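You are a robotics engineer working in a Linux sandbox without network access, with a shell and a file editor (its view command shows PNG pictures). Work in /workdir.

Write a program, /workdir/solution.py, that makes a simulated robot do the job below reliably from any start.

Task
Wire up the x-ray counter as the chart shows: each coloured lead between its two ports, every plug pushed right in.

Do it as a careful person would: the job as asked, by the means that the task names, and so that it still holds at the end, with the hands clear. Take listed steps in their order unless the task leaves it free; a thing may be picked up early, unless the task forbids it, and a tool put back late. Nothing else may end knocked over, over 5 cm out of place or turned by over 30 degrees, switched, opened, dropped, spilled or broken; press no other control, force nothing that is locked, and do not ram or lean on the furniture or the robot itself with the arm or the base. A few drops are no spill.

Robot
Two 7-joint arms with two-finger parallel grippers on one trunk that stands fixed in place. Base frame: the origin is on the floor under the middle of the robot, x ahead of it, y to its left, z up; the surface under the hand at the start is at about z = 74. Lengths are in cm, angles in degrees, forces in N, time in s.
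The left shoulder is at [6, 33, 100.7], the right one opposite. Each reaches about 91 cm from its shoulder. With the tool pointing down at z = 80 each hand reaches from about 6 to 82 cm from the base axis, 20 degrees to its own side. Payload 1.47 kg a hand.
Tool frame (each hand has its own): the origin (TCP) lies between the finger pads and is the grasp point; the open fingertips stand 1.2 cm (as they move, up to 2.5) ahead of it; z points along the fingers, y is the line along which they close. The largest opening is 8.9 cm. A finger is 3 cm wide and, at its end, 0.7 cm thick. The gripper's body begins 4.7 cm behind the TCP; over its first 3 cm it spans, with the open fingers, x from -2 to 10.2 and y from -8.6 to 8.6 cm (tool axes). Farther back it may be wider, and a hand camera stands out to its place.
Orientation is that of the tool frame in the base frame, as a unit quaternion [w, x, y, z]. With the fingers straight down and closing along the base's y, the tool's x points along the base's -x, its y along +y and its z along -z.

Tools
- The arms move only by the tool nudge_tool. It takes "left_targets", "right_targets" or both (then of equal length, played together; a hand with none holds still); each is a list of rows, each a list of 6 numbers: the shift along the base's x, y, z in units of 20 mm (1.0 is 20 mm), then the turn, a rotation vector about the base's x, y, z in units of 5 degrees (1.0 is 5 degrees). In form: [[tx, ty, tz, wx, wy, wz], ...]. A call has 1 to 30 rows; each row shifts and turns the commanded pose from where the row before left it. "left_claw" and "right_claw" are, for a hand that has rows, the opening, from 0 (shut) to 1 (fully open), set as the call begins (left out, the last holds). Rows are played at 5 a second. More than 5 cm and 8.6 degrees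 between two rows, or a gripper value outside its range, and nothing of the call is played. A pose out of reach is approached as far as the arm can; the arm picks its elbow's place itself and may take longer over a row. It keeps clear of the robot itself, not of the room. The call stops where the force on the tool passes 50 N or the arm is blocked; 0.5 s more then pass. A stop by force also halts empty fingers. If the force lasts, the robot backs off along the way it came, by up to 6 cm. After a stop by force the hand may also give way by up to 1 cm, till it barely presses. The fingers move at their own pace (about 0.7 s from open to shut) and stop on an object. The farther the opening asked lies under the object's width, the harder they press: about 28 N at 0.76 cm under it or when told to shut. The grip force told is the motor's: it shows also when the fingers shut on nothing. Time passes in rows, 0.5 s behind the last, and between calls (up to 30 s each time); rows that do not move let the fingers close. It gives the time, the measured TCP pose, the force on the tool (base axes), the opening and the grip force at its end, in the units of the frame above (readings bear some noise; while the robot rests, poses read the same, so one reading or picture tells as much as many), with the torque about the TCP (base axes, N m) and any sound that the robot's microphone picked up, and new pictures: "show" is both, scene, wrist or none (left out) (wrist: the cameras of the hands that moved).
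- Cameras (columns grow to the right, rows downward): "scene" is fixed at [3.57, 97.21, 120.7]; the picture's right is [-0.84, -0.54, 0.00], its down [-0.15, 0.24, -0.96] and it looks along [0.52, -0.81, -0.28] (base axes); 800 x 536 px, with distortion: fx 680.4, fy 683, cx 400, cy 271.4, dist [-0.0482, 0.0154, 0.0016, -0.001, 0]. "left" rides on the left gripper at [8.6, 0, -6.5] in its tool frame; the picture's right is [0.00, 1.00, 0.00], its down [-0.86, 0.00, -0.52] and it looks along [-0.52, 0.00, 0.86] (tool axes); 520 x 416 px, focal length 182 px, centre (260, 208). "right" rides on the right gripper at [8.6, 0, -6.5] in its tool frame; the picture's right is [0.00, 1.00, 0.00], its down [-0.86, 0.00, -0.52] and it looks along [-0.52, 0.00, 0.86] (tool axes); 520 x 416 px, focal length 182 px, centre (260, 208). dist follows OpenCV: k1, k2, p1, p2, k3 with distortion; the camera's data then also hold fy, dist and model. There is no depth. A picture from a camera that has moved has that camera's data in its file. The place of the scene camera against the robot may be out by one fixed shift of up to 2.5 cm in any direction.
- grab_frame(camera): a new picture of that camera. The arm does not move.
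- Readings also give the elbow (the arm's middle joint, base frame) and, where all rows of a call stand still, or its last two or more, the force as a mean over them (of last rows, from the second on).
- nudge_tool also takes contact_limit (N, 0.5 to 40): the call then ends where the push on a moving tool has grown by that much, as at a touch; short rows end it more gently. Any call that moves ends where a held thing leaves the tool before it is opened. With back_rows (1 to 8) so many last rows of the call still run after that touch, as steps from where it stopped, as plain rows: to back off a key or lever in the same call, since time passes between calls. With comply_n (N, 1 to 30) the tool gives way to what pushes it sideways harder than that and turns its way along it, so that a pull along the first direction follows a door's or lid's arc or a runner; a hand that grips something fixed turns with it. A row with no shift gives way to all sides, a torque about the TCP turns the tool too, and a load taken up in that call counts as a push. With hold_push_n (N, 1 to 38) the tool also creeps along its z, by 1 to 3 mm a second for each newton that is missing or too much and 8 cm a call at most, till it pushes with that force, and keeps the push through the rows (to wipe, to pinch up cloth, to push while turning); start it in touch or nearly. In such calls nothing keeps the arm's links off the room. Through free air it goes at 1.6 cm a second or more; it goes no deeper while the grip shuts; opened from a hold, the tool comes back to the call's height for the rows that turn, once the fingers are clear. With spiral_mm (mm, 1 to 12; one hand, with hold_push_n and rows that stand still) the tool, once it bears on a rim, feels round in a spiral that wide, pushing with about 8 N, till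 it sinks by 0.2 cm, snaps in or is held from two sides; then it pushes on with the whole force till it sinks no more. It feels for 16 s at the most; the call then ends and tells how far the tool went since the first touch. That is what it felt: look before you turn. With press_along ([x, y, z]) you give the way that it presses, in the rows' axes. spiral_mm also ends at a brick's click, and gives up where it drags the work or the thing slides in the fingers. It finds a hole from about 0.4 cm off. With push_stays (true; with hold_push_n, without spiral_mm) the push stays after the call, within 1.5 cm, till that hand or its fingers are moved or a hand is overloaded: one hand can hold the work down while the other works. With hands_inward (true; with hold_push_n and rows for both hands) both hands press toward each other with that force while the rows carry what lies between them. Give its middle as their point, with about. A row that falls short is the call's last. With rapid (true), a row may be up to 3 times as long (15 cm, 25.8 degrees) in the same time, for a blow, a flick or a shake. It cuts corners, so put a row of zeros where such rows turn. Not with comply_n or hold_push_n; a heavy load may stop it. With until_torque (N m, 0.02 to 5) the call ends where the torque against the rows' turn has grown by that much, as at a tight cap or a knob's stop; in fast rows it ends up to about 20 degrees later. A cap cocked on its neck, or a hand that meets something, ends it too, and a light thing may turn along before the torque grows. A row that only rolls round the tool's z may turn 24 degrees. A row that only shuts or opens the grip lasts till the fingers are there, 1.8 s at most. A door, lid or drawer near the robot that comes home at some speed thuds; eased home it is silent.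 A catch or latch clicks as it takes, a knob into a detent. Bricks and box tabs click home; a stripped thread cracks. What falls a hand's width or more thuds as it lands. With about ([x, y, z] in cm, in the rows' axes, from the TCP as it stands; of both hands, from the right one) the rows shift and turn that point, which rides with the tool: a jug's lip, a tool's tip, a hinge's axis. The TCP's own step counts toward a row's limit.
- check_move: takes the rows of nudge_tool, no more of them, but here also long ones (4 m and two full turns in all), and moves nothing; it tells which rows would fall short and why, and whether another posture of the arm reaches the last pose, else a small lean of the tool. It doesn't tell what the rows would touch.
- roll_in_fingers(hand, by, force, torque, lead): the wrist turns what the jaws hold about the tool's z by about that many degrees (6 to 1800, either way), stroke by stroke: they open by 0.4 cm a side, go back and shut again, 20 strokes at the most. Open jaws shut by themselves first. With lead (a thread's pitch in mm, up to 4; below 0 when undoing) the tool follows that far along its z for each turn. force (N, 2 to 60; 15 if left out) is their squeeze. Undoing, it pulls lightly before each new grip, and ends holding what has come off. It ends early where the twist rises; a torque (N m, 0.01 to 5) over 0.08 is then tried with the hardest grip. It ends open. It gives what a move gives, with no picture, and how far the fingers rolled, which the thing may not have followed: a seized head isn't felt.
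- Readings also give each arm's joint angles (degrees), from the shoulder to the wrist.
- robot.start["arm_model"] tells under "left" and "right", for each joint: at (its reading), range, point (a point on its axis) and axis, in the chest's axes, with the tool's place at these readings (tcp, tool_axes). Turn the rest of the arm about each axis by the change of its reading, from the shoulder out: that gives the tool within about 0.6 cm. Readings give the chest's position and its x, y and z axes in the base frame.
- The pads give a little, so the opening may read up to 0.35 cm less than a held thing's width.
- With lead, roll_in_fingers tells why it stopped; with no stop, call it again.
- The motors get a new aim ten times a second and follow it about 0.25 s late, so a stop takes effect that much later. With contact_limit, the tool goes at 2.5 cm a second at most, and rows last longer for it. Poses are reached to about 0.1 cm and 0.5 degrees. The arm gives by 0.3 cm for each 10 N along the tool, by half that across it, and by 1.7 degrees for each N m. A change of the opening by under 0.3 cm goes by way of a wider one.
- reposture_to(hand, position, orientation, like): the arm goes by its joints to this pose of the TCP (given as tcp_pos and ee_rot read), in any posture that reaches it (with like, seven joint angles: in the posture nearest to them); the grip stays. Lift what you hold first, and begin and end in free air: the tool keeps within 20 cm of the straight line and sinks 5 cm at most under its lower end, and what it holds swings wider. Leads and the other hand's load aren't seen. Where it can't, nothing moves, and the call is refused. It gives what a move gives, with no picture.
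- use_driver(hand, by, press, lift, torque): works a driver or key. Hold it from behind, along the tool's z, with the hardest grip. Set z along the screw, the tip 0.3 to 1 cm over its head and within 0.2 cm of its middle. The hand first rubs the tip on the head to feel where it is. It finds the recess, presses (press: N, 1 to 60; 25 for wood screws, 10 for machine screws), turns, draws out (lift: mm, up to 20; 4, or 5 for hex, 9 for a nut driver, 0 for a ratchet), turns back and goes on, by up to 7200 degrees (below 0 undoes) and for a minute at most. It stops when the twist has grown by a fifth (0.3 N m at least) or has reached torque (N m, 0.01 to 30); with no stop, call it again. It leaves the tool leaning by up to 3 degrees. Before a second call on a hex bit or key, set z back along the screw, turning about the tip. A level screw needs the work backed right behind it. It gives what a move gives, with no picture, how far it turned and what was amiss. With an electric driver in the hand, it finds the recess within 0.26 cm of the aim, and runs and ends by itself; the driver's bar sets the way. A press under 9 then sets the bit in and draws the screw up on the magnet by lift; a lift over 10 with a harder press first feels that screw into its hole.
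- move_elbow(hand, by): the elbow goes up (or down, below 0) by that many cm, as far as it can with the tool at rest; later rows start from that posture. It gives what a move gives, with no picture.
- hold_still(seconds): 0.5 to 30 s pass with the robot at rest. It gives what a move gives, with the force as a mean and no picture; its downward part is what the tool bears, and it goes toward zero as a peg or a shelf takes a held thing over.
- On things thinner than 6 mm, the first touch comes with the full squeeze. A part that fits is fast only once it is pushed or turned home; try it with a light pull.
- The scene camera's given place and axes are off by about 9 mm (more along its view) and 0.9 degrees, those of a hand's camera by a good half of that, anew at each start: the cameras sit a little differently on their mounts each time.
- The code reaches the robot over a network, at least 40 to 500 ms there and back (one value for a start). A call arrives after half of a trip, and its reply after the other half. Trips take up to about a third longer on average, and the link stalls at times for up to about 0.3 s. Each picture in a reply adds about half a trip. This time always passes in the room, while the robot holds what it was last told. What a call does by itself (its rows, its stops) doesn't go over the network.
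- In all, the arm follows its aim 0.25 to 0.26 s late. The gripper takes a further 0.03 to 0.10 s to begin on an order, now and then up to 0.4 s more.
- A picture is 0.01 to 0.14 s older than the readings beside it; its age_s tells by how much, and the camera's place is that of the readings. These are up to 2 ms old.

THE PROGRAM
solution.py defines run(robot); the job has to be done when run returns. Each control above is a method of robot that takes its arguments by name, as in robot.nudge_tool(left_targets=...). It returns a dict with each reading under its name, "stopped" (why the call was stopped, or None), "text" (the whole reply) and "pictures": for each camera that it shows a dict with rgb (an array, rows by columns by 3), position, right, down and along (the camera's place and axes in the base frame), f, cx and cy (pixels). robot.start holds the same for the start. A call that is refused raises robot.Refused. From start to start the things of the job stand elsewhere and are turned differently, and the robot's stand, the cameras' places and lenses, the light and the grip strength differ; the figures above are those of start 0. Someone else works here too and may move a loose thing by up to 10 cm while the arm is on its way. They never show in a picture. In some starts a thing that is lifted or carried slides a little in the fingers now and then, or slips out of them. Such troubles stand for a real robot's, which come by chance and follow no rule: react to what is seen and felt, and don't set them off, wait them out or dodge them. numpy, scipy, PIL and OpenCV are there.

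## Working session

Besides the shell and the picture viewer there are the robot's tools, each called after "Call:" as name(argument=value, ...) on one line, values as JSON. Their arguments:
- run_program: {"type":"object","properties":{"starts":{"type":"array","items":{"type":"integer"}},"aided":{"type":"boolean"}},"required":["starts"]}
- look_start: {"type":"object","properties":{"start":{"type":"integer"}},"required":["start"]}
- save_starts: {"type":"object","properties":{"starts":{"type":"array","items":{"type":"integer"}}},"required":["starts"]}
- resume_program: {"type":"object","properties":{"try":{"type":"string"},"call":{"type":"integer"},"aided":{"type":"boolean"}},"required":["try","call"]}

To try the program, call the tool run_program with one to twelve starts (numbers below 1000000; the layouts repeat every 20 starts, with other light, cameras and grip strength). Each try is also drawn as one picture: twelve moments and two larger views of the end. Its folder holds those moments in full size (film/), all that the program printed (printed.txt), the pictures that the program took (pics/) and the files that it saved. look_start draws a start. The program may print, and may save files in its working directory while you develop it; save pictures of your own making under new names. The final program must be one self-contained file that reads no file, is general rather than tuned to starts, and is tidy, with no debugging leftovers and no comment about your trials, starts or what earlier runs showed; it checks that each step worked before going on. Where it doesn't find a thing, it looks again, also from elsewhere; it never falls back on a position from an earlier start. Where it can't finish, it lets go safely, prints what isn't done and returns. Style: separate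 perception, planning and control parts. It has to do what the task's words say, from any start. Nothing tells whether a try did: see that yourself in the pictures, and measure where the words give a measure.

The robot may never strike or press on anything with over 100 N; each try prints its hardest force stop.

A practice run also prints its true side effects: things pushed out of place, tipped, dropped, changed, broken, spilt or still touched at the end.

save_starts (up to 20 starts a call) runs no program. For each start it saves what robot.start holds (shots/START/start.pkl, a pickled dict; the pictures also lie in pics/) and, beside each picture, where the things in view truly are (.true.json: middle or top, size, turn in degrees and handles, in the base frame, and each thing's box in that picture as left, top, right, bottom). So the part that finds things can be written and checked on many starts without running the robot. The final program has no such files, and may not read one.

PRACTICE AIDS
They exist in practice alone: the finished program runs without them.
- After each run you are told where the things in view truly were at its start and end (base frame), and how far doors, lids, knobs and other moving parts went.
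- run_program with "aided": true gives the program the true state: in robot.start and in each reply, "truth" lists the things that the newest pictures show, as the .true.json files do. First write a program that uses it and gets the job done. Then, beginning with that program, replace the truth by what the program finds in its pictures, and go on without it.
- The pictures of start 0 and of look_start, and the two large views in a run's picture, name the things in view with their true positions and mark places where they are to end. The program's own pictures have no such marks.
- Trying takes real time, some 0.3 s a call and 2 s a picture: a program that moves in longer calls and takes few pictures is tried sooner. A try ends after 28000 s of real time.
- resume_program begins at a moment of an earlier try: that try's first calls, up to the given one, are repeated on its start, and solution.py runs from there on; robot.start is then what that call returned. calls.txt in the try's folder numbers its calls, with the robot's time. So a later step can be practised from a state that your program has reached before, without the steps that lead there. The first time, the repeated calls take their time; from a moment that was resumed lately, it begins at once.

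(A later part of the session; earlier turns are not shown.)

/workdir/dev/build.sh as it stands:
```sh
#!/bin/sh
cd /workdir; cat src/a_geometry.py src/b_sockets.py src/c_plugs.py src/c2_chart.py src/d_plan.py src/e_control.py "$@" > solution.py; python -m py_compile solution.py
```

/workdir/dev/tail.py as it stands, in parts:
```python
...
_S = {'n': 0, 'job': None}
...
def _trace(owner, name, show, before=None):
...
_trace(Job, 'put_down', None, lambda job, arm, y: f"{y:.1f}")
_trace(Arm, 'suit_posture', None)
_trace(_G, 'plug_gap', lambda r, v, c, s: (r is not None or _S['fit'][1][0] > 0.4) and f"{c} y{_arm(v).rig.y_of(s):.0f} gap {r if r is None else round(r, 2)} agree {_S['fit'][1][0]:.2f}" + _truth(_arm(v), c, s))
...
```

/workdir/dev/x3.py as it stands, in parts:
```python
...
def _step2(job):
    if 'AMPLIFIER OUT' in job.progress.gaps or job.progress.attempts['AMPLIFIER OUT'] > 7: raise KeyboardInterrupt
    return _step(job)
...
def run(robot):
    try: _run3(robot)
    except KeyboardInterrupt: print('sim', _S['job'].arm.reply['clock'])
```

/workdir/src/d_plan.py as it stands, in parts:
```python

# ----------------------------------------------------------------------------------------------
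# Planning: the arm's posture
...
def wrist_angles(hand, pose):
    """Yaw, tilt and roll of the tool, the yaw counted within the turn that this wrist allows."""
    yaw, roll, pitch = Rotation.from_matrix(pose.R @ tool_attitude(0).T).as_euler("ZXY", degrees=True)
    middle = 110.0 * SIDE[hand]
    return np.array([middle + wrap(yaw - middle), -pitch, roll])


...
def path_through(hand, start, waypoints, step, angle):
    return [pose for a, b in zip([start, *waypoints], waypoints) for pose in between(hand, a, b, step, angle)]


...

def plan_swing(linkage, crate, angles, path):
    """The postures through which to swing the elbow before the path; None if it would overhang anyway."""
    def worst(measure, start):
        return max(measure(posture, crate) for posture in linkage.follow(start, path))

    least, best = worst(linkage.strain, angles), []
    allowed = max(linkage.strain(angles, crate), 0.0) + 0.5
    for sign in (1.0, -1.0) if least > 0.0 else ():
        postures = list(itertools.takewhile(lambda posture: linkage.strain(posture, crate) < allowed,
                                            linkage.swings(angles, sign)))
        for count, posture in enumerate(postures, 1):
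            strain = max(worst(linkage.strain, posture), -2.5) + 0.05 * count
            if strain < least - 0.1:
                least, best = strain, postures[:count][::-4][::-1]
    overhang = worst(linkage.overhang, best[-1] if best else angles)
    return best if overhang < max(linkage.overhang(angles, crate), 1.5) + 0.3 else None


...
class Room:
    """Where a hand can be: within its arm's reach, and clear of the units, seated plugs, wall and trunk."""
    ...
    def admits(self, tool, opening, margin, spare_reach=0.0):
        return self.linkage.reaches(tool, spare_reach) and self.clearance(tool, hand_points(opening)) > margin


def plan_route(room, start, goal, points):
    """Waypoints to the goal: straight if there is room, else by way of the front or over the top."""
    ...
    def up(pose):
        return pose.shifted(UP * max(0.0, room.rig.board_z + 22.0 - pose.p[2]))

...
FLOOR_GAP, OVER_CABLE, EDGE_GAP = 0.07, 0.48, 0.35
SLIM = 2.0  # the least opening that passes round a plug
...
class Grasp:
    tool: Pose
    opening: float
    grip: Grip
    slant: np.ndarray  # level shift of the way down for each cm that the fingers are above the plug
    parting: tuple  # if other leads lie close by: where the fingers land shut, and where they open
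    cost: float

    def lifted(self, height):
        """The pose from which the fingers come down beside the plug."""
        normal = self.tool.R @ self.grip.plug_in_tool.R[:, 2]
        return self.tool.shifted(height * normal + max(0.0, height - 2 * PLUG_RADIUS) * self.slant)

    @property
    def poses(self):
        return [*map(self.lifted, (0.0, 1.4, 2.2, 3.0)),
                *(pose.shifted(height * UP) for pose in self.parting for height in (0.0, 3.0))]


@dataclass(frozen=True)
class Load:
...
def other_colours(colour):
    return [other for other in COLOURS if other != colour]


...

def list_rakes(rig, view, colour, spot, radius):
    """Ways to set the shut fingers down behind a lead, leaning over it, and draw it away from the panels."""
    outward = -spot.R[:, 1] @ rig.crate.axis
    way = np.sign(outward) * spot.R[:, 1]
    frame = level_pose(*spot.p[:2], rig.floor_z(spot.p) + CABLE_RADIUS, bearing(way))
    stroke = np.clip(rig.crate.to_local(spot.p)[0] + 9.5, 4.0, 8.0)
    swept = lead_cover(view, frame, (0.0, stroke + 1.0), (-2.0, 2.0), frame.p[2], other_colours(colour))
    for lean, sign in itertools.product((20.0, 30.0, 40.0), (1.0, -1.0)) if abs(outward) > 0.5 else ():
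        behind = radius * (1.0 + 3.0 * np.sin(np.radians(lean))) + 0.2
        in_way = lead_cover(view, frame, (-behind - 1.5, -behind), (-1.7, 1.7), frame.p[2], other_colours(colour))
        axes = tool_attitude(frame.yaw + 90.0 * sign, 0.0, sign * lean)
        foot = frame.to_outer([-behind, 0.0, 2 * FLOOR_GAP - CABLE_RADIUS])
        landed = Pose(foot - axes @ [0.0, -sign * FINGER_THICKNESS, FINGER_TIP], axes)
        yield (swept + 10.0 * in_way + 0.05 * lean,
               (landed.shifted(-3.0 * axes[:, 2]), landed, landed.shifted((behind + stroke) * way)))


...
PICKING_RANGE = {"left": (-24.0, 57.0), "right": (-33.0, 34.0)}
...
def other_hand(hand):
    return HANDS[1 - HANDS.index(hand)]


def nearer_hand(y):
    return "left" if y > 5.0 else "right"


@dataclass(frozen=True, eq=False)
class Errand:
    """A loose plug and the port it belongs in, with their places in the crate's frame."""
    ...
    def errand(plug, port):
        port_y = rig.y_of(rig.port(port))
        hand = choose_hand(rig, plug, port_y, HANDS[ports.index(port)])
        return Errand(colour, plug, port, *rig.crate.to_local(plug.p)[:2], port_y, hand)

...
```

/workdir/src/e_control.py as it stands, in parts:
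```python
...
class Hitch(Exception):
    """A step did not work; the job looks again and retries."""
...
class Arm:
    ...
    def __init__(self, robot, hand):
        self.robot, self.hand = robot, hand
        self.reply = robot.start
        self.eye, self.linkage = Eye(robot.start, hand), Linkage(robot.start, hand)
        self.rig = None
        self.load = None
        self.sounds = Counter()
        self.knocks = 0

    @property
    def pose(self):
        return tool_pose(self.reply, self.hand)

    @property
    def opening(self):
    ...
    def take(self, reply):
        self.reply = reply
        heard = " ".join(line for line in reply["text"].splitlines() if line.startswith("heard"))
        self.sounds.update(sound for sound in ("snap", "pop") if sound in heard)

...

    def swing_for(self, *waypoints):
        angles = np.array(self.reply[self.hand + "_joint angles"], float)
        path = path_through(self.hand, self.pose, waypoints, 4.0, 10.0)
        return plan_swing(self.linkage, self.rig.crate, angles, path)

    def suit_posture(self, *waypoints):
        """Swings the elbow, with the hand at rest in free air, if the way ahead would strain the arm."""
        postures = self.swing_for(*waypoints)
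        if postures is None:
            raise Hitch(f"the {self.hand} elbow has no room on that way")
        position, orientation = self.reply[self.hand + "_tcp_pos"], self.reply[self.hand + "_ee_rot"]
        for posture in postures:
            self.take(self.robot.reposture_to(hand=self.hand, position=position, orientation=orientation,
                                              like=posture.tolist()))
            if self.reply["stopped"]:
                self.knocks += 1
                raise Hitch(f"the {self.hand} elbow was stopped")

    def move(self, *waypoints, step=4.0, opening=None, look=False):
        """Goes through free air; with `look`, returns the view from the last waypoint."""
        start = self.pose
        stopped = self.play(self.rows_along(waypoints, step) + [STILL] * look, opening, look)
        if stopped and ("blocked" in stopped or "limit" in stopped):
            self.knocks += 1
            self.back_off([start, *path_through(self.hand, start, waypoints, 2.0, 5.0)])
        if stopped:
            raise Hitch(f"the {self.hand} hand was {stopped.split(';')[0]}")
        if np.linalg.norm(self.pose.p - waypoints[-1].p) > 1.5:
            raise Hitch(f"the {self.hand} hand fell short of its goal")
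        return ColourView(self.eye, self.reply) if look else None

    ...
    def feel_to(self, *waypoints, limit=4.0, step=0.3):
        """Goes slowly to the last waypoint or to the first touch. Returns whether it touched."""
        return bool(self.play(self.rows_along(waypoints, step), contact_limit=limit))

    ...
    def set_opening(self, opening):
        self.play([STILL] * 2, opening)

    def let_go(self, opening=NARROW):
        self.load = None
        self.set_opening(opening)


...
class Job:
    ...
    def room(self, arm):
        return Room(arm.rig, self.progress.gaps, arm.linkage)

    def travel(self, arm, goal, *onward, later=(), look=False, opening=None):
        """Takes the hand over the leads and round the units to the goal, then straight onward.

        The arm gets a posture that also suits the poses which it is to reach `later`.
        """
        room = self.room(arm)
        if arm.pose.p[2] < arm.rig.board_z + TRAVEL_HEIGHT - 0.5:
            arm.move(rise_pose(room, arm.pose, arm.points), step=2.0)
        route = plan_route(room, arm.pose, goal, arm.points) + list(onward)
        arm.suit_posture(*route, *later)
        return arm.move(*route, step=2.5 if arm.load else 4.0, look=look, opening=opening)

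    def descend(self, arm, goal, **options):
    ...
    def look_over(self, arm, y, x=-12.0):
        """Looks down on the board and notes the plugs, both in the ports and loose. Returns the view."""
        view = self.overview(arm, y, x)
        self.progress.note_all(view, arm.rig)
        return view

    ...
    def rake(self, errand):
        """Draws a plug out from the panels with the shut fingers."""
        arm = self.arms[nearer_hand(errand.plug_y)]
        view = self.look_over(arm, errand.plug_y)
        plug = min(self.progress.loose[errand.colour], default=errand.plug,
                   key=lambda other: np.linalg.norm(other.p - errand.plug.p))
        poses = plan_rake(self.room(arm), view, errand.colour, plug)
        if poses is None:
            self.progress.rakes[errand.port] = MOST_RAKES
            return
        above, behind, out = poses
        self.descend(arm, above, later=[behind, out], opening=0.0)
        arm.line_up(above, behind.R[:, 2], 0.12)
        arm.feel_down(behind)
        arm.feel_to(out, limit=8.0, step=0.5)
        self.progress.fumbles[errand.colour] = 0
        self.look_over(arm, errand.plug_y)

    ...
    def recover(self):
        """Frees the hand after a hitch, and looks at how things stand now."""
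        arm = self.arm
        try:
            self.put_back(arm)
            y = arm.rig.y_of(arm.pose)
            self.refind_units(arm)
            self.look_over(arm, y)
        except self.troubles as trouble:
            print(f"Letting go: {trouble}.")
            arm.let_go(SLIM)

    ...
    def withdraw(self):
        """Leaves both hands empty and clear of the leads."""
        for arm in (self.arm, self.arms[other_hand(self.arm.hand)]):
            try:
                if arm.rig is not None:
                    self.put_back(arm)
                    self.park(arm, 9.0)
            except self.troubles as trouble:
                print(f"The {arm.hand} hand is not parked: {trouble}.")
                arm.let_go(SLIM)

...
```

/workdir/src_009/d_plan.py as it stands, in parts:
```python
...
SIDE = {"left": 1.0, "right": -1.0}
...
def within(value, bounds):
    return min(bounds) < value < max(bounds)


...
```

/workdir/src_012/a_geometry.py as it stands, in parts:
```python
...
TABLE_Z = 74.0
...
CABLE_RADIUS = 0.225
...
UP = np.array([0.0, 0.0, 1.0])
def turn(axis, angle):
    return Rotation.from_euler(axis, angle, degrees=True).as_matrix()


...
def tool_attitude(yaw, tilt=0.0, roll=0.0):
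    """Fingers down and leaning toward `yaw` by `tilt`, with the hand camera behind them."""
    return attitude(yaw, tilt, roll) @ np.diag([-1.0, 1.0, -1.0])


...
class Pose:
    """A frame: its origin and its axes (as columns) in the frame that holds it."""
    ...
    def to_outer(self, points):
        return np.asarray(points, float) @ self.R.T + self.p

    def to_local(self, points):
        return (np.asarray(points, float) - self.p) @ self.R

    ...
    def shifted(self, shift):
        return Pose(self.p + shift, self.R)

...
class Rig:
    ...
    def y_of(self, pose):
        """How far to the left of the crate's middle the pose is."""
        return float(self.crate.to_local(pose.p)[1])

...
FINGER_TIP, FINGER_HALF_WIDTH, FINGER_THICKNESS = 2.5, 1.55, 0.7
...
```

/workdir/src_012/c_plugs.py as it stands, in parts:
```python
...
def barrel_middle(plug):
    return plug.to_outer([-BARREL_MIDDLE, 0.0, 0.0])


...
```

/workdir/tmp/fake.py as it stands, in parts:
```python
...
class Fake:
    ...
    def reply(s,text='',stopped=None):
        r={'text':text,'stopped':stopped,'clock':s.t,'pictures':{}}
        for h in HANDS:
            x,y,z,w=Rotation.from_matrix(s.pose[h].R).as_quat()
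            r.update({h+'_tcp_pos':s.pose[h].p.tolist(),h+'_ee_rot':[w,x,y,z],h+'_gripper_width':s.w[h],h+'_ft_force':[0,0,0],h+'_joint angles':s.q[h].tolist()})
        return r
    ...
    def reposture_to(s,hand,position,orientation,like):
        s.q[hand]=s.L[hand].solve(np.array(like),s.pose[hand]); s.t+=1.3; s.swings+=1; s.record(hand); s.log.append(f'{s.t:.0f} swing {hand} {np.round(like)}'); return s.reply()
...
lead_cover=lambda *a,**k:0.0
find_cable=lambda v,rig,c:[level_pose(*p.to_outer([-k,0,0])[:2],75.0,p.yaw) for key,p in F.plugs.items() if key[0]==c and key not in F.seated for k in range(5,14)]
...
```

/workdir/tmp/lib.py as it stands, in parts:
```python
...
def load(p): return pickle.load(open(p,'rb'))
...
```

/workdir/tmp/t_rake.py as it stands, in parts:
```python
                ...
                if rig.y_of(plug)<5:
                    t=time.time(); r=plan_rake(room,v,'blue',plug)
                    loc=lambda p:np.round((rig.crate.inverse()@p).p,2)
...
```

```bash
cd /workdir && python - <<'E'
import re,glob,numpy as np,pickle
for h in 'lr':
    Q=[];
    for f in glob.glob('runs/012_*/log.txt'):
        for l in open(f):
            m=re.match(r'\s+(\d+) t\s*[\d.]+ '+h+r' n.* q\[([^]]*)\]',l)
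            if m: Q.append([int(m.group(1))]+[int(x) for x in m.group(2).split(',')])
    Q=np.array(Q); print(h,'min',Q.min(0)[1:],'max',Q.max(0)[1:]); print(Q[np.argsort(Q[:,6])[:6]]); print('late', np.sort(Q[Q[:,0]>16][:,6])[:10], np.sort(Q[:,4])[-10:])
d=pickle.load(open('shots/0/start.pkl','rb')); print(d['arm_model']['right']['range'], d['arm_model']['left']['range'])
E
grep -A3 -E '^# plan_rake' runs/013_start{20,21,22,23,27,30}/log.txt | grep -o 'q\[[^]]*\]' | tr '\n' ' '; awk '/===== rake/{f=1} f{print; if(n++>18) exit}' runs/013_start21/log.txt | grep -vE '^# (find_|plug_gap)' | cut -c1-170
```

```text
l min [ -51  -55  -54   91  -81   11 -170] max [ 76  33  50 177  18  79 -25]
[[ 218    6  -12    7  165  -11   11 -157]
 [ 222    5  -11    7  164  -12   11 -156]
 [ 221    6  -12    7  165  -12   11 -156]
 [ 154   14   -7  -12  160  -12   11 -166]
 [ 155   15   -5  -12  158  -11   11 -167]
 [ 156   16   -3  -13  156   -9   11 -168]]
late [11 11 11 11 11 11 11 11 12 12] [177 177 177 177 177 177 177 177 177 177]
r min [ -24  -63  -42   82  -82    5 -163] max [ 74  47  52 176  33  77 149]
[[  89   24   -6    6  163   -3    5  -65]
 [ 105   15   -2   -1  153  -17   14 -150]
 [ 103   15   -5   -1  157  -18   14 -148]
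 [ 108   12   -8   13  160  -20   14 -137]
 [ 104   15   -3   -1  154  -17   14 -150]
 [  82   26    3    6  155   16   14  -74]]
late [ 5 14 14 14 14 14 14 14 14 14] [172 172 172 172 173 173 173 174 174 176]
[[-175.0, 175.0], [-116.0, 118.0], [-175.0, 175.0], [-3.0, 181.0], [-175.0, 175.0], [-95.0, 178.0], [-175.0, 175.0]] [[-175.0, 175.0], [-116.0, 118.0], [-175.0, 175.0], [-3.0, 181.0], [-175.0, 175.0], [-95.0, 178.0], [-175.0, 175.0]]
q[165, -28, -123, 159, 38, -46, -124] q[164, -40, -124, 153, 39, -51, -133] q[-29, 13, 50, 144, -110, 7, 12] q[-27, 23, 49, 140, -115, 14, 14] q[60, 14, -16, 169, 16, -41, -84] q[60, 14, -15, 169, 16, -41, -84] q[57, 21, -15, 163, 12, -42, -80] q[-32, 14, 52, 143, -108, 9, 10] q[-32, 14, 52, 144, -107, 8, 8] q[8, 18, 36, 163, 34, -43, -106] q[9, 18, 36, 163, 34, -43, -106] q[10, 26, 32, 158, 32, -47, -108] q[2, 4, 24, 147, -117, 3, 28] q[-4, 13, 30, 143, -123, 8, 32] ===== rake blue
   63 t 207.6 r n 4 p[-4.69 -8.21 21.23] a[  0.5 -10.   -0.2] F[-0.1  0.1 -0.1] w0.02 g23 ey-32 q[52, -2, -29, 119, 3, 72, -159]  PIC 063 
# plan_rake blue (-2.34,-8.13,0.70) y-75 p0.0 (-3.73,-2.85,2.66) y113 p0.0 [-66.54  -0.    30.  ] -> (-9.64,-5.36,2.66) y113 p0.0
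# plan_swing right [  52.   -2.  -29.  119.    3.   72. -159.] -> [  69.   -3.  -46.  119.    2.   72. -158.] n1
   64 t 218.6 r n16 p[-5.18 -3.44  5.16] a[-66.5   0.   30. ] F[ 0.2  0.2 -0.6] w0.02 g23 ey-34 q[-29, 13, 50, 144, -110, 7, 12]   
   65 t 221.6 r n12 p[-3.68 -2.87  2.66] a[-66.5   0.   30. ] F[-0.1 -0.3  0.3] w0.02 g23 ey-36 q[-27, 23, 49, 140, -115, 14, 14] {'contact_limit': 4.0}  
   66 t 225.2 r n15 p[-9.64 -5.31  2.72] a[-66.5   0.   30. ] F[ 0.   0.1 -0.2] w0.02 g23 ey-35 q[-36, 13, 58, 150, -129, 10, 32] {'contact_limit': 8.0}  
   67 t 227.1 r n 6 p[-9.54 -5.31 10.56] a[-66.5   0.1  29.9] F[-0.5 -0.2  0.3] w0.02 g22 ey-25 q[-49, -18, 66, 148, -113, -19, 26]   
# plan_swing right [ -49.  -18.   66.  148. -113.  -19.   26.] -> [ -43.  -10.   67.  142. -145.  -15.   60.] n2
   68 t 233.1 r n14 p[-4.82 -8.06 21.02] a[  0.1 -10.    0.1] F[-0.4 -0.   0.5] w0.02 g23 ey-18 q[-123, -38, 123, 85, -148, -84, -4]  PIC 068 
===== connect green AMPLIFIER IN right y-10.4
# plan_swing right [-123.  -38.  123.   85. -148.  -84.   -4.] -> None nNone
```

```bash
cd /workdir && python - <<'E'
p='src/d_plan.py'; s=open(p).read()
a=s.index('def list_rakes('); b=s.index('# ------',a)
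s=s[:a]+'''def list_rakes(room, view, colour, spot):
    """Ways to set the shut fingers down behind a cable, leaning over it, and draw it away from the panels."""
    crate, others = room.rig.crate, other_colours(colour)
    outward = -spot.R[:, 1] @ crate.axis
    across = Pose(spot.p, turn("z", spot.yaw + 90.0 * np.sign(outward)))
    stroke = np.clip(crate.to_local(spot.p)[0] + 9.5, 4.0, 8.0)
    crowded = (lead_cover(view, across, (0.0, stroke + 1.0), (-2.0, 2.0), spot.p[2], others)
               + 10.0 * lead_cover(view, across, (-2.2, -0.5), (-1.7, 1.7), spot.p[2], others))
    for lean, sign in itertools.product((10.0, 20.0, 30.0, 40.0), (1.0, -1.0)) if abs(outward) > 0.5 else ():
        behind = 0.4 + 0.012 * lean
        axes = tool_attitude(across.yaw + 90.0 * sign, 0.0, sign * lean)
        foot = across.to_outer([-behind, 0.0, 2 * FLOOR_GAP - CABLE_RADIUS])
        landed = Pose(foot - axes @ [0.0, -sign * FINGER_THICKNESS, FINGER_TIP], axes)
        awkward = abs(SIDE[room.hand] * wrist_angles(room.hand, landed)[0] - 90.0)
        yield (crowded + 0.05 * lean + 0.005 * awkward,
               (landed.shifted(-3.0 * axes[:, 2]), landed, landed.shifted((behind + stroke) * across.axis)))


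def plan_rake(room, view, colour, plug):
    """The tool's poses for raking a plug out by its cable: above that, behind it, and out; or None."""
    rakes = [(cost + distance, poses) for spot in find_cable(view, room.rig, colour)
             if 2.8 < (distance := np.linalg.norm(spot.p - barrel_middle(plug))) < 10.0
             for cost, poses in list_rakes(room, view, colour, spot)]
    return next((poses for _, poses in sorted(rakes, key=lambda rake: rake[0])
                 if all(room.admits(pose, 0.0, 0.3, 4.0) for pose in poses)), None)


'''+s[b:]
s=s.replace('''@dataclass(frozen=True, eq=False)
class Errand:''','''def raking_hand(y):
    """The farther hand if it reaches: an arm whose hand leans toward its own shoulder folds up."""
    far = other_hand(nearer_hand(y))
    return far if within(y, np.add(PICKING_RANGE[far], (6.0, -6.0))) else other_hand(far)


@dataclass(frozen=True, eq=False)
class Errand:''')
open(p,'w').write(s)

p='src/e_control.py'; s=open(p).read()
a=s.index('    def swing_for('); b=s.index('    def move(self')
s=s[:a]+'''    def swing_for(self, *waypoints):
        return plan_swing(self.linkage, self.rig.crate, self.posture,
                          path_through(self.hand, self.pose, waypoints, 4.0, 10.0))

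    def reposture(self, reading, posture):
        """Goes by the joints into this posture, with the tool where it was at that reading."""
        self.take(self.robot.reposture_to(hand=self.hand, position=reading[self.hand + "_tcp_pos"],
                                          orientation=reading[self.hand + "_ee_rot"], like=list(map(float, posture))))
        if self.reply["stopped"]:
            self.knocks += 1
            raise Hitch(f"the {self.hand} arm was stopped")

    def swing(self, postures):
        """Swings the elbow, with the hand at rest in free air."""
        reading = self.reply
        for posture in postures:
            self.reposture(reading, posture)

'''+s[b:]
s=s.replace('''    @property
    def opening(self):
        return float(self.reply''','''    @property
    def posture(self):
        return np.array(self.reply[self.hand + "_joint angles"], float)

    @property
    def opening(self):
        return float(self.reply''')
s=s.replace('''        self.load = None
        self.set_opening(opening)
''','''        self.load = None
        self.set_opening(opening)

    def set_down(self):
        """Lowers what the hand holds until it touches something, and lets go."""
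        if self.load:
            self.feel_to(self.pose.shifted(UP * (TABLE_Z + FINGER_TIP - self.pose.p[2])), limit=3.0, step=0.5)
        self.let_go(SLIM)
''')
s=s.replace('''        route = plan_route(room, arm.pose, goal, arm.points) + list(onward)
        arm.suit_posture(*route, *later)
        return arm.move(*route, step=2.5 if arm.load else 4.0, look=look, opening=opening)
''','''
        def plan():
            waypoints = plan_route(room, arm.pose, goal, arm.points) + list(onward)
            return waypoints, arm.swing_for(*waypoints, *later)

        route, postures = plan()
        if not arm.load and (postures is None or is_flipped(arm.posture)):
            self.unwind(arm)
            route, postures = plan()
        if postures is None:
            raise Hitch(f"the {arm.hand} elbow has no room on that way")
        arm.swing(postures)
        return arm.move(*route, step=2.5 if arm.load else 4.0, look=look, opening=opening)

    def unwind(self, arm):
        """Lifts the empty hand well over the units, and takes the arm back to how it stood at the start."""
        high = Pose(arm.rig.crate.to_outer([-12.0, arm.rig.y_of(arm.pose), 26.0]), arm.pose.R)
        arm.move(*plan_route(self.room(arm), arm.pose, high, arm.points))
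        arm.reposture(self.robot.start, self.robot.start[arm.hand + "_joint angles"])
''')
s=s.replace('''        arm = self.arms[nearer_hand(errand.plug_y)]
        view = self.look_over(arm, errand.plug_y)''','''        arm = self.arms[raking_hand(errand.plug_y)]
        view = self.look_over(arm, errand.plug_y)''')
s=s.replace('''            print(f"Letting go: {trouble}.")
            arm.let_go(SLIM)''','''            print(f"Letting go: {trouble}.")
            arm.set_down()''')
s=s.replace('''is not parked: {trouble}.")
                arm.let_go(SLIM)''','''is not parked: {trouble}.")
                arm.set_down()''')
open(p,'w').write(s)
p='src/d_plan.py'; s=open(p).read()
s=s.replace('''def plan_swing(linkage''','''def is_flipped(angles):
    """Whether the wrist is bent the other way than it works in."""
    return angles[5] < -5.0


def plan_swing(linkage''')
open(p,'w').write(s)
p='dev/tail.py'; s=open(p).read()
s=s.replace("_trace(Arm, 'suit_posture', None)","_trace(Job, 'travel', None)\n_trace(Job, 'unwind', lambda r, job, arm: f'{arm.posture} {arm.pose.p} t{arm.reply[\"clock\"]} ' + arm.reply['text'][:150].replace('\\n', '|'), lambda job, arm: arm.hand)")
open(p,'w').write(s)
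p='dev/x3.py'; s=open(p).read()
s=s.replace("    except KeyboardInterrupt:","    except KeyboardInterrupt:").replace("job.progress.attempts['AMPLIFIER OUT'] > 7","sum(job.progress.attempts.values()) > 6")
s+='''Job.report = lambda job: print(list(job.progress.gaps))
_rh = raking_hand
def raking_hand(y):
    return 'right' if _S['job'].arm.rig.crate.p[0] < 46 and _S['job'].robot.start['left_joint angles'][0] * 10 % 2 < 1.5 else _rh(y)
_adm = Room.admits
Room.admits = lambda self, tool, opening, margin, spare=0.0: _adm(self, tool, opening, margin, 0.0 if spare == 4.0 and self.hand == 'right' else spare)
'''
open(p,'w').write(s)
E
grep -n suit_posture src/*.py dev/*.py tmp/fake.py; sed -i "s/r=plan_rake(room,v,'blue',plug)/room=Room(rig,d['dbg']['seated'],Linkage(start,'left')); hand='left'; r=plan_rake(room,v,'blue',plug)/" tmp/t_rake.py; python tmp/t_rake.py | head -8; dev/build.sh dev/tail.py dev/x3.py; time python tmp/fake.py 2 | tail -3
```

```text
012_start25 79 left 1 [-3.42 -8.4   0.7 ] -77 (array([-5.16,  1.56,  2.73]), array([ 90.,  -0., -20.]), array([-9.8 ,  1.56,  2.73]), 1.08) 0.3
012_start25 93 left 1 [-6.13 -5.29  0.7 ] -58 (array([-10.23,   3.19,   2.72]), array([133.,  -0., -10.]), array([-13.55,   0.13,   2.72]), 1.61) 0.1
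012_start25 238 left 7 [-2.47 -6.63  0.7 ] -45 (array([-9.08,  0.72,  2.73]), array([123.,  -0., -20.]), array([-12.95,  -1.83,   2.73]), 0.95) 0.2
012_start25 248 left 7 [-2.34 -6.54  0.7 ] -45 (array([-8.17, -0.3 ,  2.73]), array([133.,  -0., -20.]), array([-11.56,  -3.46,   2.73]), 0.67) 0.2
012_start25 262 left 7 [-2.31 -6.52  0.7 ] -44 (array([-8.21, -0.23,  2.73]), array([131.,  -0., -20.]), array([-11.71,  -3.27,   2.73]), 0.66) 0.1
012_start25 276 left 7 [-2.32 -6.55  0.7 ] -45 (array([-8.23, -0.24,  2.73]), array([131.,  -0., -20.]), array([-11.75,  -3.27,   2.73]), 0.68) 0.2
012_start30 77 left 1 [-4.28 -8.31  0.7 ] -81 (array([-5.14,  0.54,  2.72]), array([ 97.,  -0., -10.]), array([-9.63, -0.04,  2.72]), 0.35) 0.1
012_start30 84 left 1 [-4.28 -8.34  0.7 ] -81 (array([-5.47,  1.86,  2.73]), array([ 85.,   0., -20.]), array([-10.09,   2.23,   2.73]), 1.2) 0.1
  sim 496 cpu 47 swings 2 near 20
   l min [ -17  -58  -55  114  -70   14 -154   23  120   16   -5] max [ 81  16  19 176   9  81 -32  50 130  46   0] at 73
   r min [  -8  -49  -21  106  -47   15 -156   22  122   18   -5] max [ 53  35  47 173  19  75  -9  43 130  49  -1] at 43
real	0m47.953s
user	0m45.261s
sys	0m2.876s
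```

Call:
run_program(starts=[21,22,23,24,26,30,32,33], aided=true)

```text
start 21: the program ran to its end; ended at 333 s after 105 calls; force stops 0; side effects: none; picture: runs/014_start21/film.png
truly, at the start (base frame, cm): red lead middle [38.8, 8.4, 75.1]; red plug middle [38.7, 29.7, 75.5], turned 1.0 degrees; red plug middle [39.0, -12.9, 75.5], turned 1.0 degrees; green lead middle [31.5, 1.3, 75.1]; green plug middle [31.3, 31.1, 75.5], turned 2.0 degrees; green plug middle [31.7, -28.4, 75.5], turned 1.0 degrees; blue lead middle [42.6, -4.6, 75.1]; blue plug middle [42.5, 13.7, 75.5], turned 1.0 degrees; blue plug middle [42.8, -22.9, 75.5], turned 1.0 degrees; yellow lead middle [35.3, -1.7, 75.1]; yellow plug middle [35.1, 16.6, 75.5], turned -180.0 degrees; yellow plug middle [35.4, -19.9, 75.5], turned 1.0 degrees; module crate middle [55.2, -7.5, 82.8], turned -90.0 degrees; counter board middle [45.7, 1.4, 75.4], turned -90.0 degrees; point detector middle [55.6, 22.5, 80.1], turned -90.0 degrees
truly, at the end (base frame, cm): red lead middle [37.6, 25.4, 75.3]; red plug middle [37.6, 46.7, 74.7], turned -4.0 degrees; red plug middle [36.4, 4.2, 75.5], turned 172.0 degrees; green lead middle [34.5, 12.8, 76.0]; green plug middle [31.3, 42.0, 74.8], turned -19.0 degrees; green plug middle [47.3, -9.7, 79.8], turned 109.0 degrees; blue lead middle [39.1, -1.9, 76.5]; blue plug middle [39.2, 15.8, 75.5], turned -7.0 degrees; blue plug middle [47.3, -13.9, 79.8], turned 94.0 degrees; yellow lead middle [35.3, -1.7, 75.1]; yellow plug middle [35.1, 16.6, 75.5], turned 178.0 degrees; yellow plug middle [35.4, -19.9, 75.5], turned 176.0 degrees; point detector middle [55.6, 22.5, 80.1], turned -90.0 degrees; module crate middle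 [55.2, -7.5, 82.8], turned -90.0 degrees; counter board middle [45.7, 1.4, 75.4], turned -90.0 degrees; wiring chart middle [77.4, 37.6, 87.3], turned -93.0 degrees
pushed to -2.4 [array([-6.3, 28.8,  0.7]), array([-2.7, -6.4,  0.7])] from -6.1
['AMPLIFIER IN', 'AMPLIFIER OUT']
sim 332.7

start 22: the program ran to its end; ended at 342 s after 110 calls; force stops 0; side effects: none; picture: runs/014_start22/film.png
truly, at the start (base frame, cm): red lead middle [34.7, 9.0, 75.1]; red plug middle [34.7, 30.3, 75.5], turned 0.0 degrees; red plug middle [34.7, -12.3, 75.5], turned 0.0 degrees; green lead middle [27.3, 2.0, 75.1]; green plug middle [27.3, 31.8, 75.5], turned 1.0 degrees; green plug middle [27.3, -27.8, 75.5], turned 0.0 degrees; blue lead middle [38.4, -4.0, 75.1]; blue plug middle [38.4, 14.3, 75.5], turned 0.0 degrees; blue plug middle [38.4, -22.3, 75.5], turned 0.0 degrees; yellow lead middle [31.0, -1.0, 75.1]; yellow plug middle [31.0, 17.3, 75.5], turned 180.0 degrees; yellow plug middle [31.0, -19.3, 75.5], turned 0.0 degrees; module crate middle [50.9, -7.0, 82.8], turned -90.0 degrees; point detector middle [51.5, 23.0, 80.1], turned -90.0 degrees; counter board middle [41.5, 2.0, 75.4], turned -90.0 degrees
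truly, at the end (base frame, cm): red lead middle [33.0, 26.0, 75.2]; red plug middle [31.5, 47.3, 74.7], turned 6.0 degrees; red plug middle [32.4, 4.8, 75.5], turned 175.0 degrees; green lead middle [31.1, 13.6, 76.0]; green plug middle [28.5, 42.9, 74.8], turned -13.0 degrees; green plug middle [43.0, -9.1, 79.8], turned 102.0 degrees; blue lead middle [34.9, -1.3, 76.5]; blue plug middle [35.2, 16.4, 75.5], turned -6.0 degrees; blue plug middle [43.0, -13.4, 79.8], turned 97.0 degrees; yellow lead middle [31.0, -1.0, 75.1]; yellow plug middle [31.1, 17.3, 75.5], turned -180.0 degrees; yellow plug middle [31.1, -19.3, 75.5], turned 0.0 degrees; point detector middle [51.5, 23.0, 80.1], turned -90.0 degrees; module crate middle [50.9, -7.0, 82.8], turned -90.0 degrees; counter board middle [41.5, 2.0, 75.4], turned -90.0 degrees
pushed to -1.4 [array([-6. , 28.9,  0.7]), array([-2.5, -6.4,  0.7])] from -6.2
['AMPLIFIER IN', 'AMPLIFIER OUT']
sim 341.5

start 23: the program ran to its end; ended at 345 s after 106 calls; force stops 0; side effects: none; picture: runs/014_start23/film.png
truly, at the start (base frame, cm): red lead middle [39.7, 9.0, 75.1]; red plug middle [39.7, 30.3, 75.5], turned 0.0 degrees; red plug middle [39.7, -12.3, 75.5], turned 0.0 degrees; green lead middle [32.3, 2.0, 75.1]; green plug middle [32.3, 31.8, 75.5], turned 1.0 degrees; green plug middle [32.3, -27.8, 75.5], turned 0.0 degrees; blue lead middle [43.4, -4.0, 75.1]; blue plug middle [43.4, 14.3, 75.5], turned 0.0 degrees; blue plug middle [43.4, -22.3, 75.5], turned 0.0 degrees; yellow lead middle [36.0, -1.0, 75.1]; yellow plug middle [36.0, 17.3, 75.5], turned 180.0 degrees; yellow plug middle [36.0, -19.3, 75.5], turned 0.0 degrees; point detector middle [56.5, 23.0, 80.1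], turned -90.0 degrees; module crate middle [55.9, -7.0, 82.8], turned -90.0 degrees; counter board middle [46.5, 2.0, 75.4], turned -90.0 degrees
truly, at the end (base frame, cm): red lead middle [38.4, 26.0, 75.3]; red plug middle [38.4, 47.4, 74.7], turned -2.0 degrees; red plug middle [38.0, 4.7, 75.5], turned 178.0 degrees; green lead middle [35.6, 13.4, 75.9]; green plug middle [32.4, 42.7, 74.8], turned -32.0 degrees; green plug middle [48.0, -9.1, 79.8], turned 98.0 degrees; blue lead middle [40.2, -1.4, 76.5]; blue plug middle [40.7, 16.3, 75.5], turned -5.0 degrees; blue plug middle [48.0, -13.3, 79.8], turned 89.0 degrees; yellow lead middle [36.0, -1.0, 75.1]; yellow plug middle [36.0, 17.3, 75.5], turned 0.0 degrees; yellow plug middle [36.0, -19.3, 75.5], turned 1.0 degrees; point detector middle [56.5, 23.0, 80.1], turned -90.0 degrees; module crate middle [55.9, -7.0, 82.8], turned -90.0 degrees; counter board middle [46.5, 2.0, 75.4], turned -90.0 degrees; wiring chart middle [78.2, 34.5, 87.3], turned -92.0 degrees
pushed to -3.4 [array([-6.7, 28.9,  0.7]), array([-3.6, -6.6,  0.7])] from -6.0
['AMPLIFIER IN', 'AMPLIFIER OUT']
sim 345.2

start 24: the program ran to its end; ended at 480 s after 161 calls; force stops 0; side effects: none; picture: runs/014_start24/film.png
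truly, at the start (base frame, cm): red lead middle [44.7, 4.0, 75.1]; red plug middle [44.7, 25.3, 75.5], turned 0.0 degrees; red plug middle [44.7, -17.3, 75.5], turned 0.0 degrees; green lead middle [37.3, -3.0, 75.1]; green plug middle [37.3, 26.8, 75.5], turned 1.0 degrees; green plug middle [37.3, -32.8, 75.5], turned 0.0 degrees; blue lead middle [48.4, -9.0, 75.1]; blue plug middle [48.4, 9.3, 75.5], turned 0.0 degrees; blue plug middle [48.4, -27.3, 75.5], turned 0.0 degrees; yellow lead middle [41.0, -6.0, 75.1]; yellow plug middle [41.0, 12.3, 75.5], turned 180.0 degrees; yellow plug middle [41.0, -24.3, 75.5], turned 0.0 degrees; point detector middle [61.5, 18.0, 80.1], turned -90.0 degrees; module crate middle [60.9, -12.0, 82.8], turned -90.0 degrees
truly, at the end (base frame, cm): red lead middle [44.3, 21.0, 75.1]; red plug middle [45.0, 42.3, 74.7], turned -8.0 degrees; red plug middle [44.6, -0.3, 75.5], turned -179.0 degrees; green lead middle [40.5, 8.5, 76.0]; green plug middle [37.6, 37.8, 74.8], turned -24.0 degrees; green plug middle [53.0, -14.1, 79.8], turned 151.0 degrees; blue lead middle [48.1, -1.1, 75.1]; blue plug middle [47.5, 17.2, 75.5], turned 2.0 degrees; blue plug middle [50.2, -19.2, 75.5], turned 83.0 degrees; yellow lead middle [43.4, -10.7, 76.6]; yellow plug middle [40.9, 7.0, 75.5], turned -2.0 degrees; yellow plug middle [53.0, -22.6, 79.8], turned 92.0 degrees; point detector middle [61.5, 18.0, 80.1], turned -90.0 degrees; module crate middle [60.9, -12.0, 82.8], turned -90.0 degrees; counter board middle [51.5, -3.0, 75.4], turned -90.0 degrees
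pushed to -4.2 [array([-7. , 28.9,  0.7]), array([-4.2, -6.8,  0.7])] from -6.1
Trying again: the left hand fell short of its goal.
Trying again: the left hand fell short of its goal.
Trying again: the left hand fell short of its goal.
Trying again: there is no room to grasp the blue plug.
Trying again: there is no room to pinch the blue cable.
Trying again: there is no room to grasp the blue plug.
Trying again: there is no room to pinch the blue cable.
Trying again: there is no room to grasp the blue plug.
['AMPLIFIER IN', 'COUNTER IN']
sim 480.3

start 26: the program ran to its end; ended at 370 s after 114 calls; force stops 0; side effects: none; picture: runs/014_start26/film.png
truly, at the start (base frame, cm): red lead middle [34.7, 9.0, 75.1]; red plug middle [34.7, 30.3, 75.5], turned 0.0 degrees; red plug middle [34.7, -12.3, 75.5], turned 0.0 degrees; green lead middle [27.3, 2.0, 75.1]; green plug middle [27.3, 31.8, 75.5], turned 1.0 degrees; green plug middle [27.3, -27.8, 75.5], turned 0.0 degrees; blue lead middle [38.4, -4.0, 75.1]; blue plug middle [38.4, 14.3, 75.5], turned 0.0 degrees; blue plug middle [38.4, -22.3, 75.5], turned 0.0 degrees; yellow lead middle [31.0, -1.0, 75.1]; yellow plug middle [31.0, 17.3, 75.5], turned 180.0 degrees; yellow plug middle [31.0, -19.3, 75.5], turned 0.0 degrees; module crate middle [50.9, -7.0, 82.8], turned -90.0 degrees; point detector middle [51.5, 23.0, 80.1], turned -90.0 degrees
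truly, at the end (base frame, cm): red lead middle [33.3, 25.8, 75.2]; red plug middle [33.4, 47.1, 74.7], turned -2.0 degrees; red plug middle [34.2, 4.6, 75.5], turned -170.0 degrees; green lead middle [30.9, 13.4, 76.0]; green plug middle [28.5, 42.7, 74.8], turned -43.0 degrees; green plug middle [43.0, -9.1, 79.8], turned 84.0 degrees; blue lead middle [34.4, -1.6, 77.3]; blue plug middle [35.1, 15.9, 75.6], turned -175.0 degrees; blue plug middle [43.0, -13.3, 79.8], turned 89.0 degrees; yellow lead middle [31.0, -1.0, 75.1]; yellow plug middle [31.0, 17.3, 75.5], turned 2.0 degrees; yellow plug middle [31.0, -19.3, 75.5], turned 2.0 degrees; point detector middle [51.5, 23.0, 80.1], turned -90.0 degrees; module crate middle [50.9, -7.0, 82.8], turned -90.0 degrees; counter board middle [41.5, 2.0, 75.4], turned -90.0 degrees
pushed to -1.4 [array([-6.2, 28.9,  0.7]), array([-2.2, -6.4,  0.7])] from -5.9
['AMPLIFIER IN', 'AMPLIFIER OUT']
sim 369.4

start 30: the program ran to its end; ended at 350 s after 106 calls; force stops 0; side effects: none; picture: runs/014_start30/film.png
truly, at the start (base frame, cm): red lead middle [34.7, 9.0, 75.1]; red plug middle [34.7, 30.3, 75.5], turned 0.0 degrees; red plug middle [34.7, -12.3, 75.5], turned 0.0 degrees; green lead middle [27.3, 2.0, 75.1]; green plug middle [27.3, 31.8, 75.5], turned 1.0 degrees; green plug middle [27.3, -27.8, 75.5], turned 0.0 degrees; blue lead middle [38.4, -4.0, 75.1]; blue plug middle [38.4, 14.3, 75.5], turned 0.0 degrees; blue plug middle [38.4, -22.3, 75.5], turned 0.0 degrees; yellow lead middle [31.0, -1.0, 75.1]; yellow plug middle [31.0, 17.3, 75.5], turned 180.0 degrees; yellow plug middle [31.0, -19.3, 75.5], turned 0.0 degrees; module crate middle [50.9, -7.0, 82.8],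 turned -90.0 degrees; point detector middle [51.5, 23.0, 80.1], turned -90.0 degrees; counter board middle [41.5, 2.0, 75.4], turned -90.0 degrees
truly, at the end (base frame, cm): red lead middle [34.0, 26.0, 75.2]; red plug middle [33.2, 4.7, 75.5], turned 174.0 degrees; green lead middle [30.9, 13.5, 76.0]; green plug middle [28.5, 42.9, 74.8], turned -30.0 degrees; green plug middle [43.0, -9.1, 79.8], turned 81.0 degrees; blue lead middle [35.2, -1.3, 76.5]; blue plug middle [35.4, 16.5, 75.5], turned -6.0 degrees; blue plug middle [43.0, -13.3, 79.8], turned -42.0 degrees; yellow lead middle [31.1, -1.0, 75.1]; yellow plug middle [31.1, 17.3, 75.5], turned -180.0 degrees; yellow plug middle [31.1, -19.3, 75.5], turned 0.0 degrees; point detector middle [51.5, 23.0, 80.1], turned -90.0 degrees; module crate middle [50.9, -7.0, 82.8], turned -90.0 degrees; counter board middle [41.5, 2.0, 75.4], turned -90.0 degrees
pushed to -2.4 [array([-6. , 28.8,  0.7]), array([-2.5, -6.3,  0.7])] from -6.3
['AMPLIFIER IN', 'AMPLIFIER OUT']
sim 349.5

start 32: the program ran to its end; ended at 367 s after 110 calls; force stops 0; side effects: none; picture: runs/014_start32/film.png
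truly, at the start (base frame, cm): red lead middle [34.7, 9.0, 75.1]; red plug middle [34.7, 30.3, 75.5], turned 0.0 degrees; red plug middle [34.7, -12.3, 75.5], turned 0.0 degrees; green lead middle [27.3, 2.0, 75.1]; green plug middle [27.3, 31.8, 75.5], turned 1.0 degrees; green plug middle [27.3, -27.8, 75.5], turned 0.0 degrees; blue lead middle [38.4, -4.0, 75.1]; blue plug middle [38.4, 14.3, 75.5], turned 0.0 degrees; blue plug middle [38.4, -22.3, 75.5], turned 0.0 degrees; yellow lead middle [31.0, -1.0, 75.1]; yellow plug middle [31.0, 17.3, 75.5], turned 180.0 degrees; yellow plug middle [31.0, -19.3, 75.5], turned 0.0 degrees; point detector middle [51.5, 23.0, 80.1], turned -90.0 degrees; module crate middle [50.9, -7.0, 82.8], turned -90.0 degrees; counter board middle [41.5, 2.0, 75.4], turned -90.0 degrees
truly, at the end (base frame, cm): red lead middle [34.6, 26.1, 75.1]; red plug middle [34.1, 47.4, 74.7], turned -4.0 degrees; red plug middle [36.2, 4.9, 75.5], turned -171.0 degrees; green lead middle [30.9, 13.4, 76.0]; green plug middle [28.6, 42.7, 74.8], turned -58.0 degrees; green plug middle [43.0, -9.1, 79.8], turned 91.0 degrees; blue lead middle [34.7, -1.6, 76.8]; blue plug middle [35.7, 16.0, 75.6], turned 179.0 degrees; blue plug middle [43.0, -13.3, 79.8], turned 90.0 degrees; yellow lead middle [31.1, -1.0, 75.1]; yellow plug middle [31.2, 17.3, 75.5], turned 179.0 degrees; yellow plug middle [31.2, -19.3, 75.5], turned -1.0 degrees; point detector middle [51.5, 23.0, 80.1], turned -90.0 degrees; module crate middle [50.9, -7.0, 82.8], turned -90.0 degrees; counter board middle [41.5, 2.0, 75.4], turned -90.0 degrees
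pushed to -4.2 [array([-6.9, 29.8,  0.7]), array([-4.4, -5.7,  0.7])] from -6.1
['AMPLIFIER IN', 'AMPLIFIER OUT']
sim 367.2

start 33: the program ran to its end; ended at 328 s after 107 calls; force stops 0; side effects: none; picture: runs/014_start33/film.png
truly, at the start (base frame, cm): red lead middle [39.7, 4.0, 75.1]; red plug middle [39.7, 25.3, 75.5], turned 0.0 degrees; red plug middle [39.7, -17.3, 75.5], turned 0.0 degrees; green lead middle [32.3, -3.0, 75.1]; green plug middle [32.3, 26.8, 75.5], turned 1.0 degrees; green plug middle [32.3, -32.8, 75.5], turned 0.0 degrees; blue lead middle [43.4, -9.0, 75.1]; blue plug middle [43.4, 9.3, 75.5], turned 0.0 degrees; blue plug middle [43.4, -27.3, 75.5], turned 0.0 degrees; yellow lead middle [36.0, -6.0, 75.1]; yellow plug middle [36.0, 12.3, 75.5], turned 180.0 degrees; yellow plug middle [36.0, -24.3, 75.5], turned 0.0 degrees; module crate middle [55.9, -12.0, 82.8], turned -90.0 degrees; point detector middle [56.5, 18.0, 80.1], turned -90.0 degrees; counter board middle [46.5, -3.0, 75.4], turned -90.0 degrees
truly, at the end (base frame, cm): red lead middle [39.1, 21.1, 75.2]; red plug middle [39.0, 42.4, 74.7], turned -2.0 degrees; red plug middle [37.9, -0.1, 75.5], turned 173.0 degrees; green lead middle [35.6, 8.5, 76.0]; green plug middle [32.5, 37.8, 74.8], turned -14.0 degrees; green plug middle [48.0, -14.1, 79.8], turned -91.0 degrees; blue lead middle [40.1, -6.3, 76.5]; blue plug middle [40.9, 11.4, 75.5], turned -11.0 degrees; blue plug middle [48.0, -18.3, 79.8], turned -71.0 degrees; yellow lead middle [36.1, -6.0, 75.1]; yellow plug middle [36.1, 12.3, 75.5], turned -180.0 degrees; yellow plug middle [36.2, -24.3, 75.5], turned 0.0 degrees; point detector middle [56.5, 18.0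, 80.1], turned -90.0 degrees; module crate middle [55.9, -12.0, 82.8], turned -90.0 degrees; counter board middle [46.5, -3.0, 75.4], turned -90.0 degrees
pushed to -4.2 [array([-7. , 29. ,  0.7]), array([-4.3, -6.7,  0.7])] from -6.2
['AMPLIFIER IN', 'AMPLIFIER OUT']
sim 328.1
```

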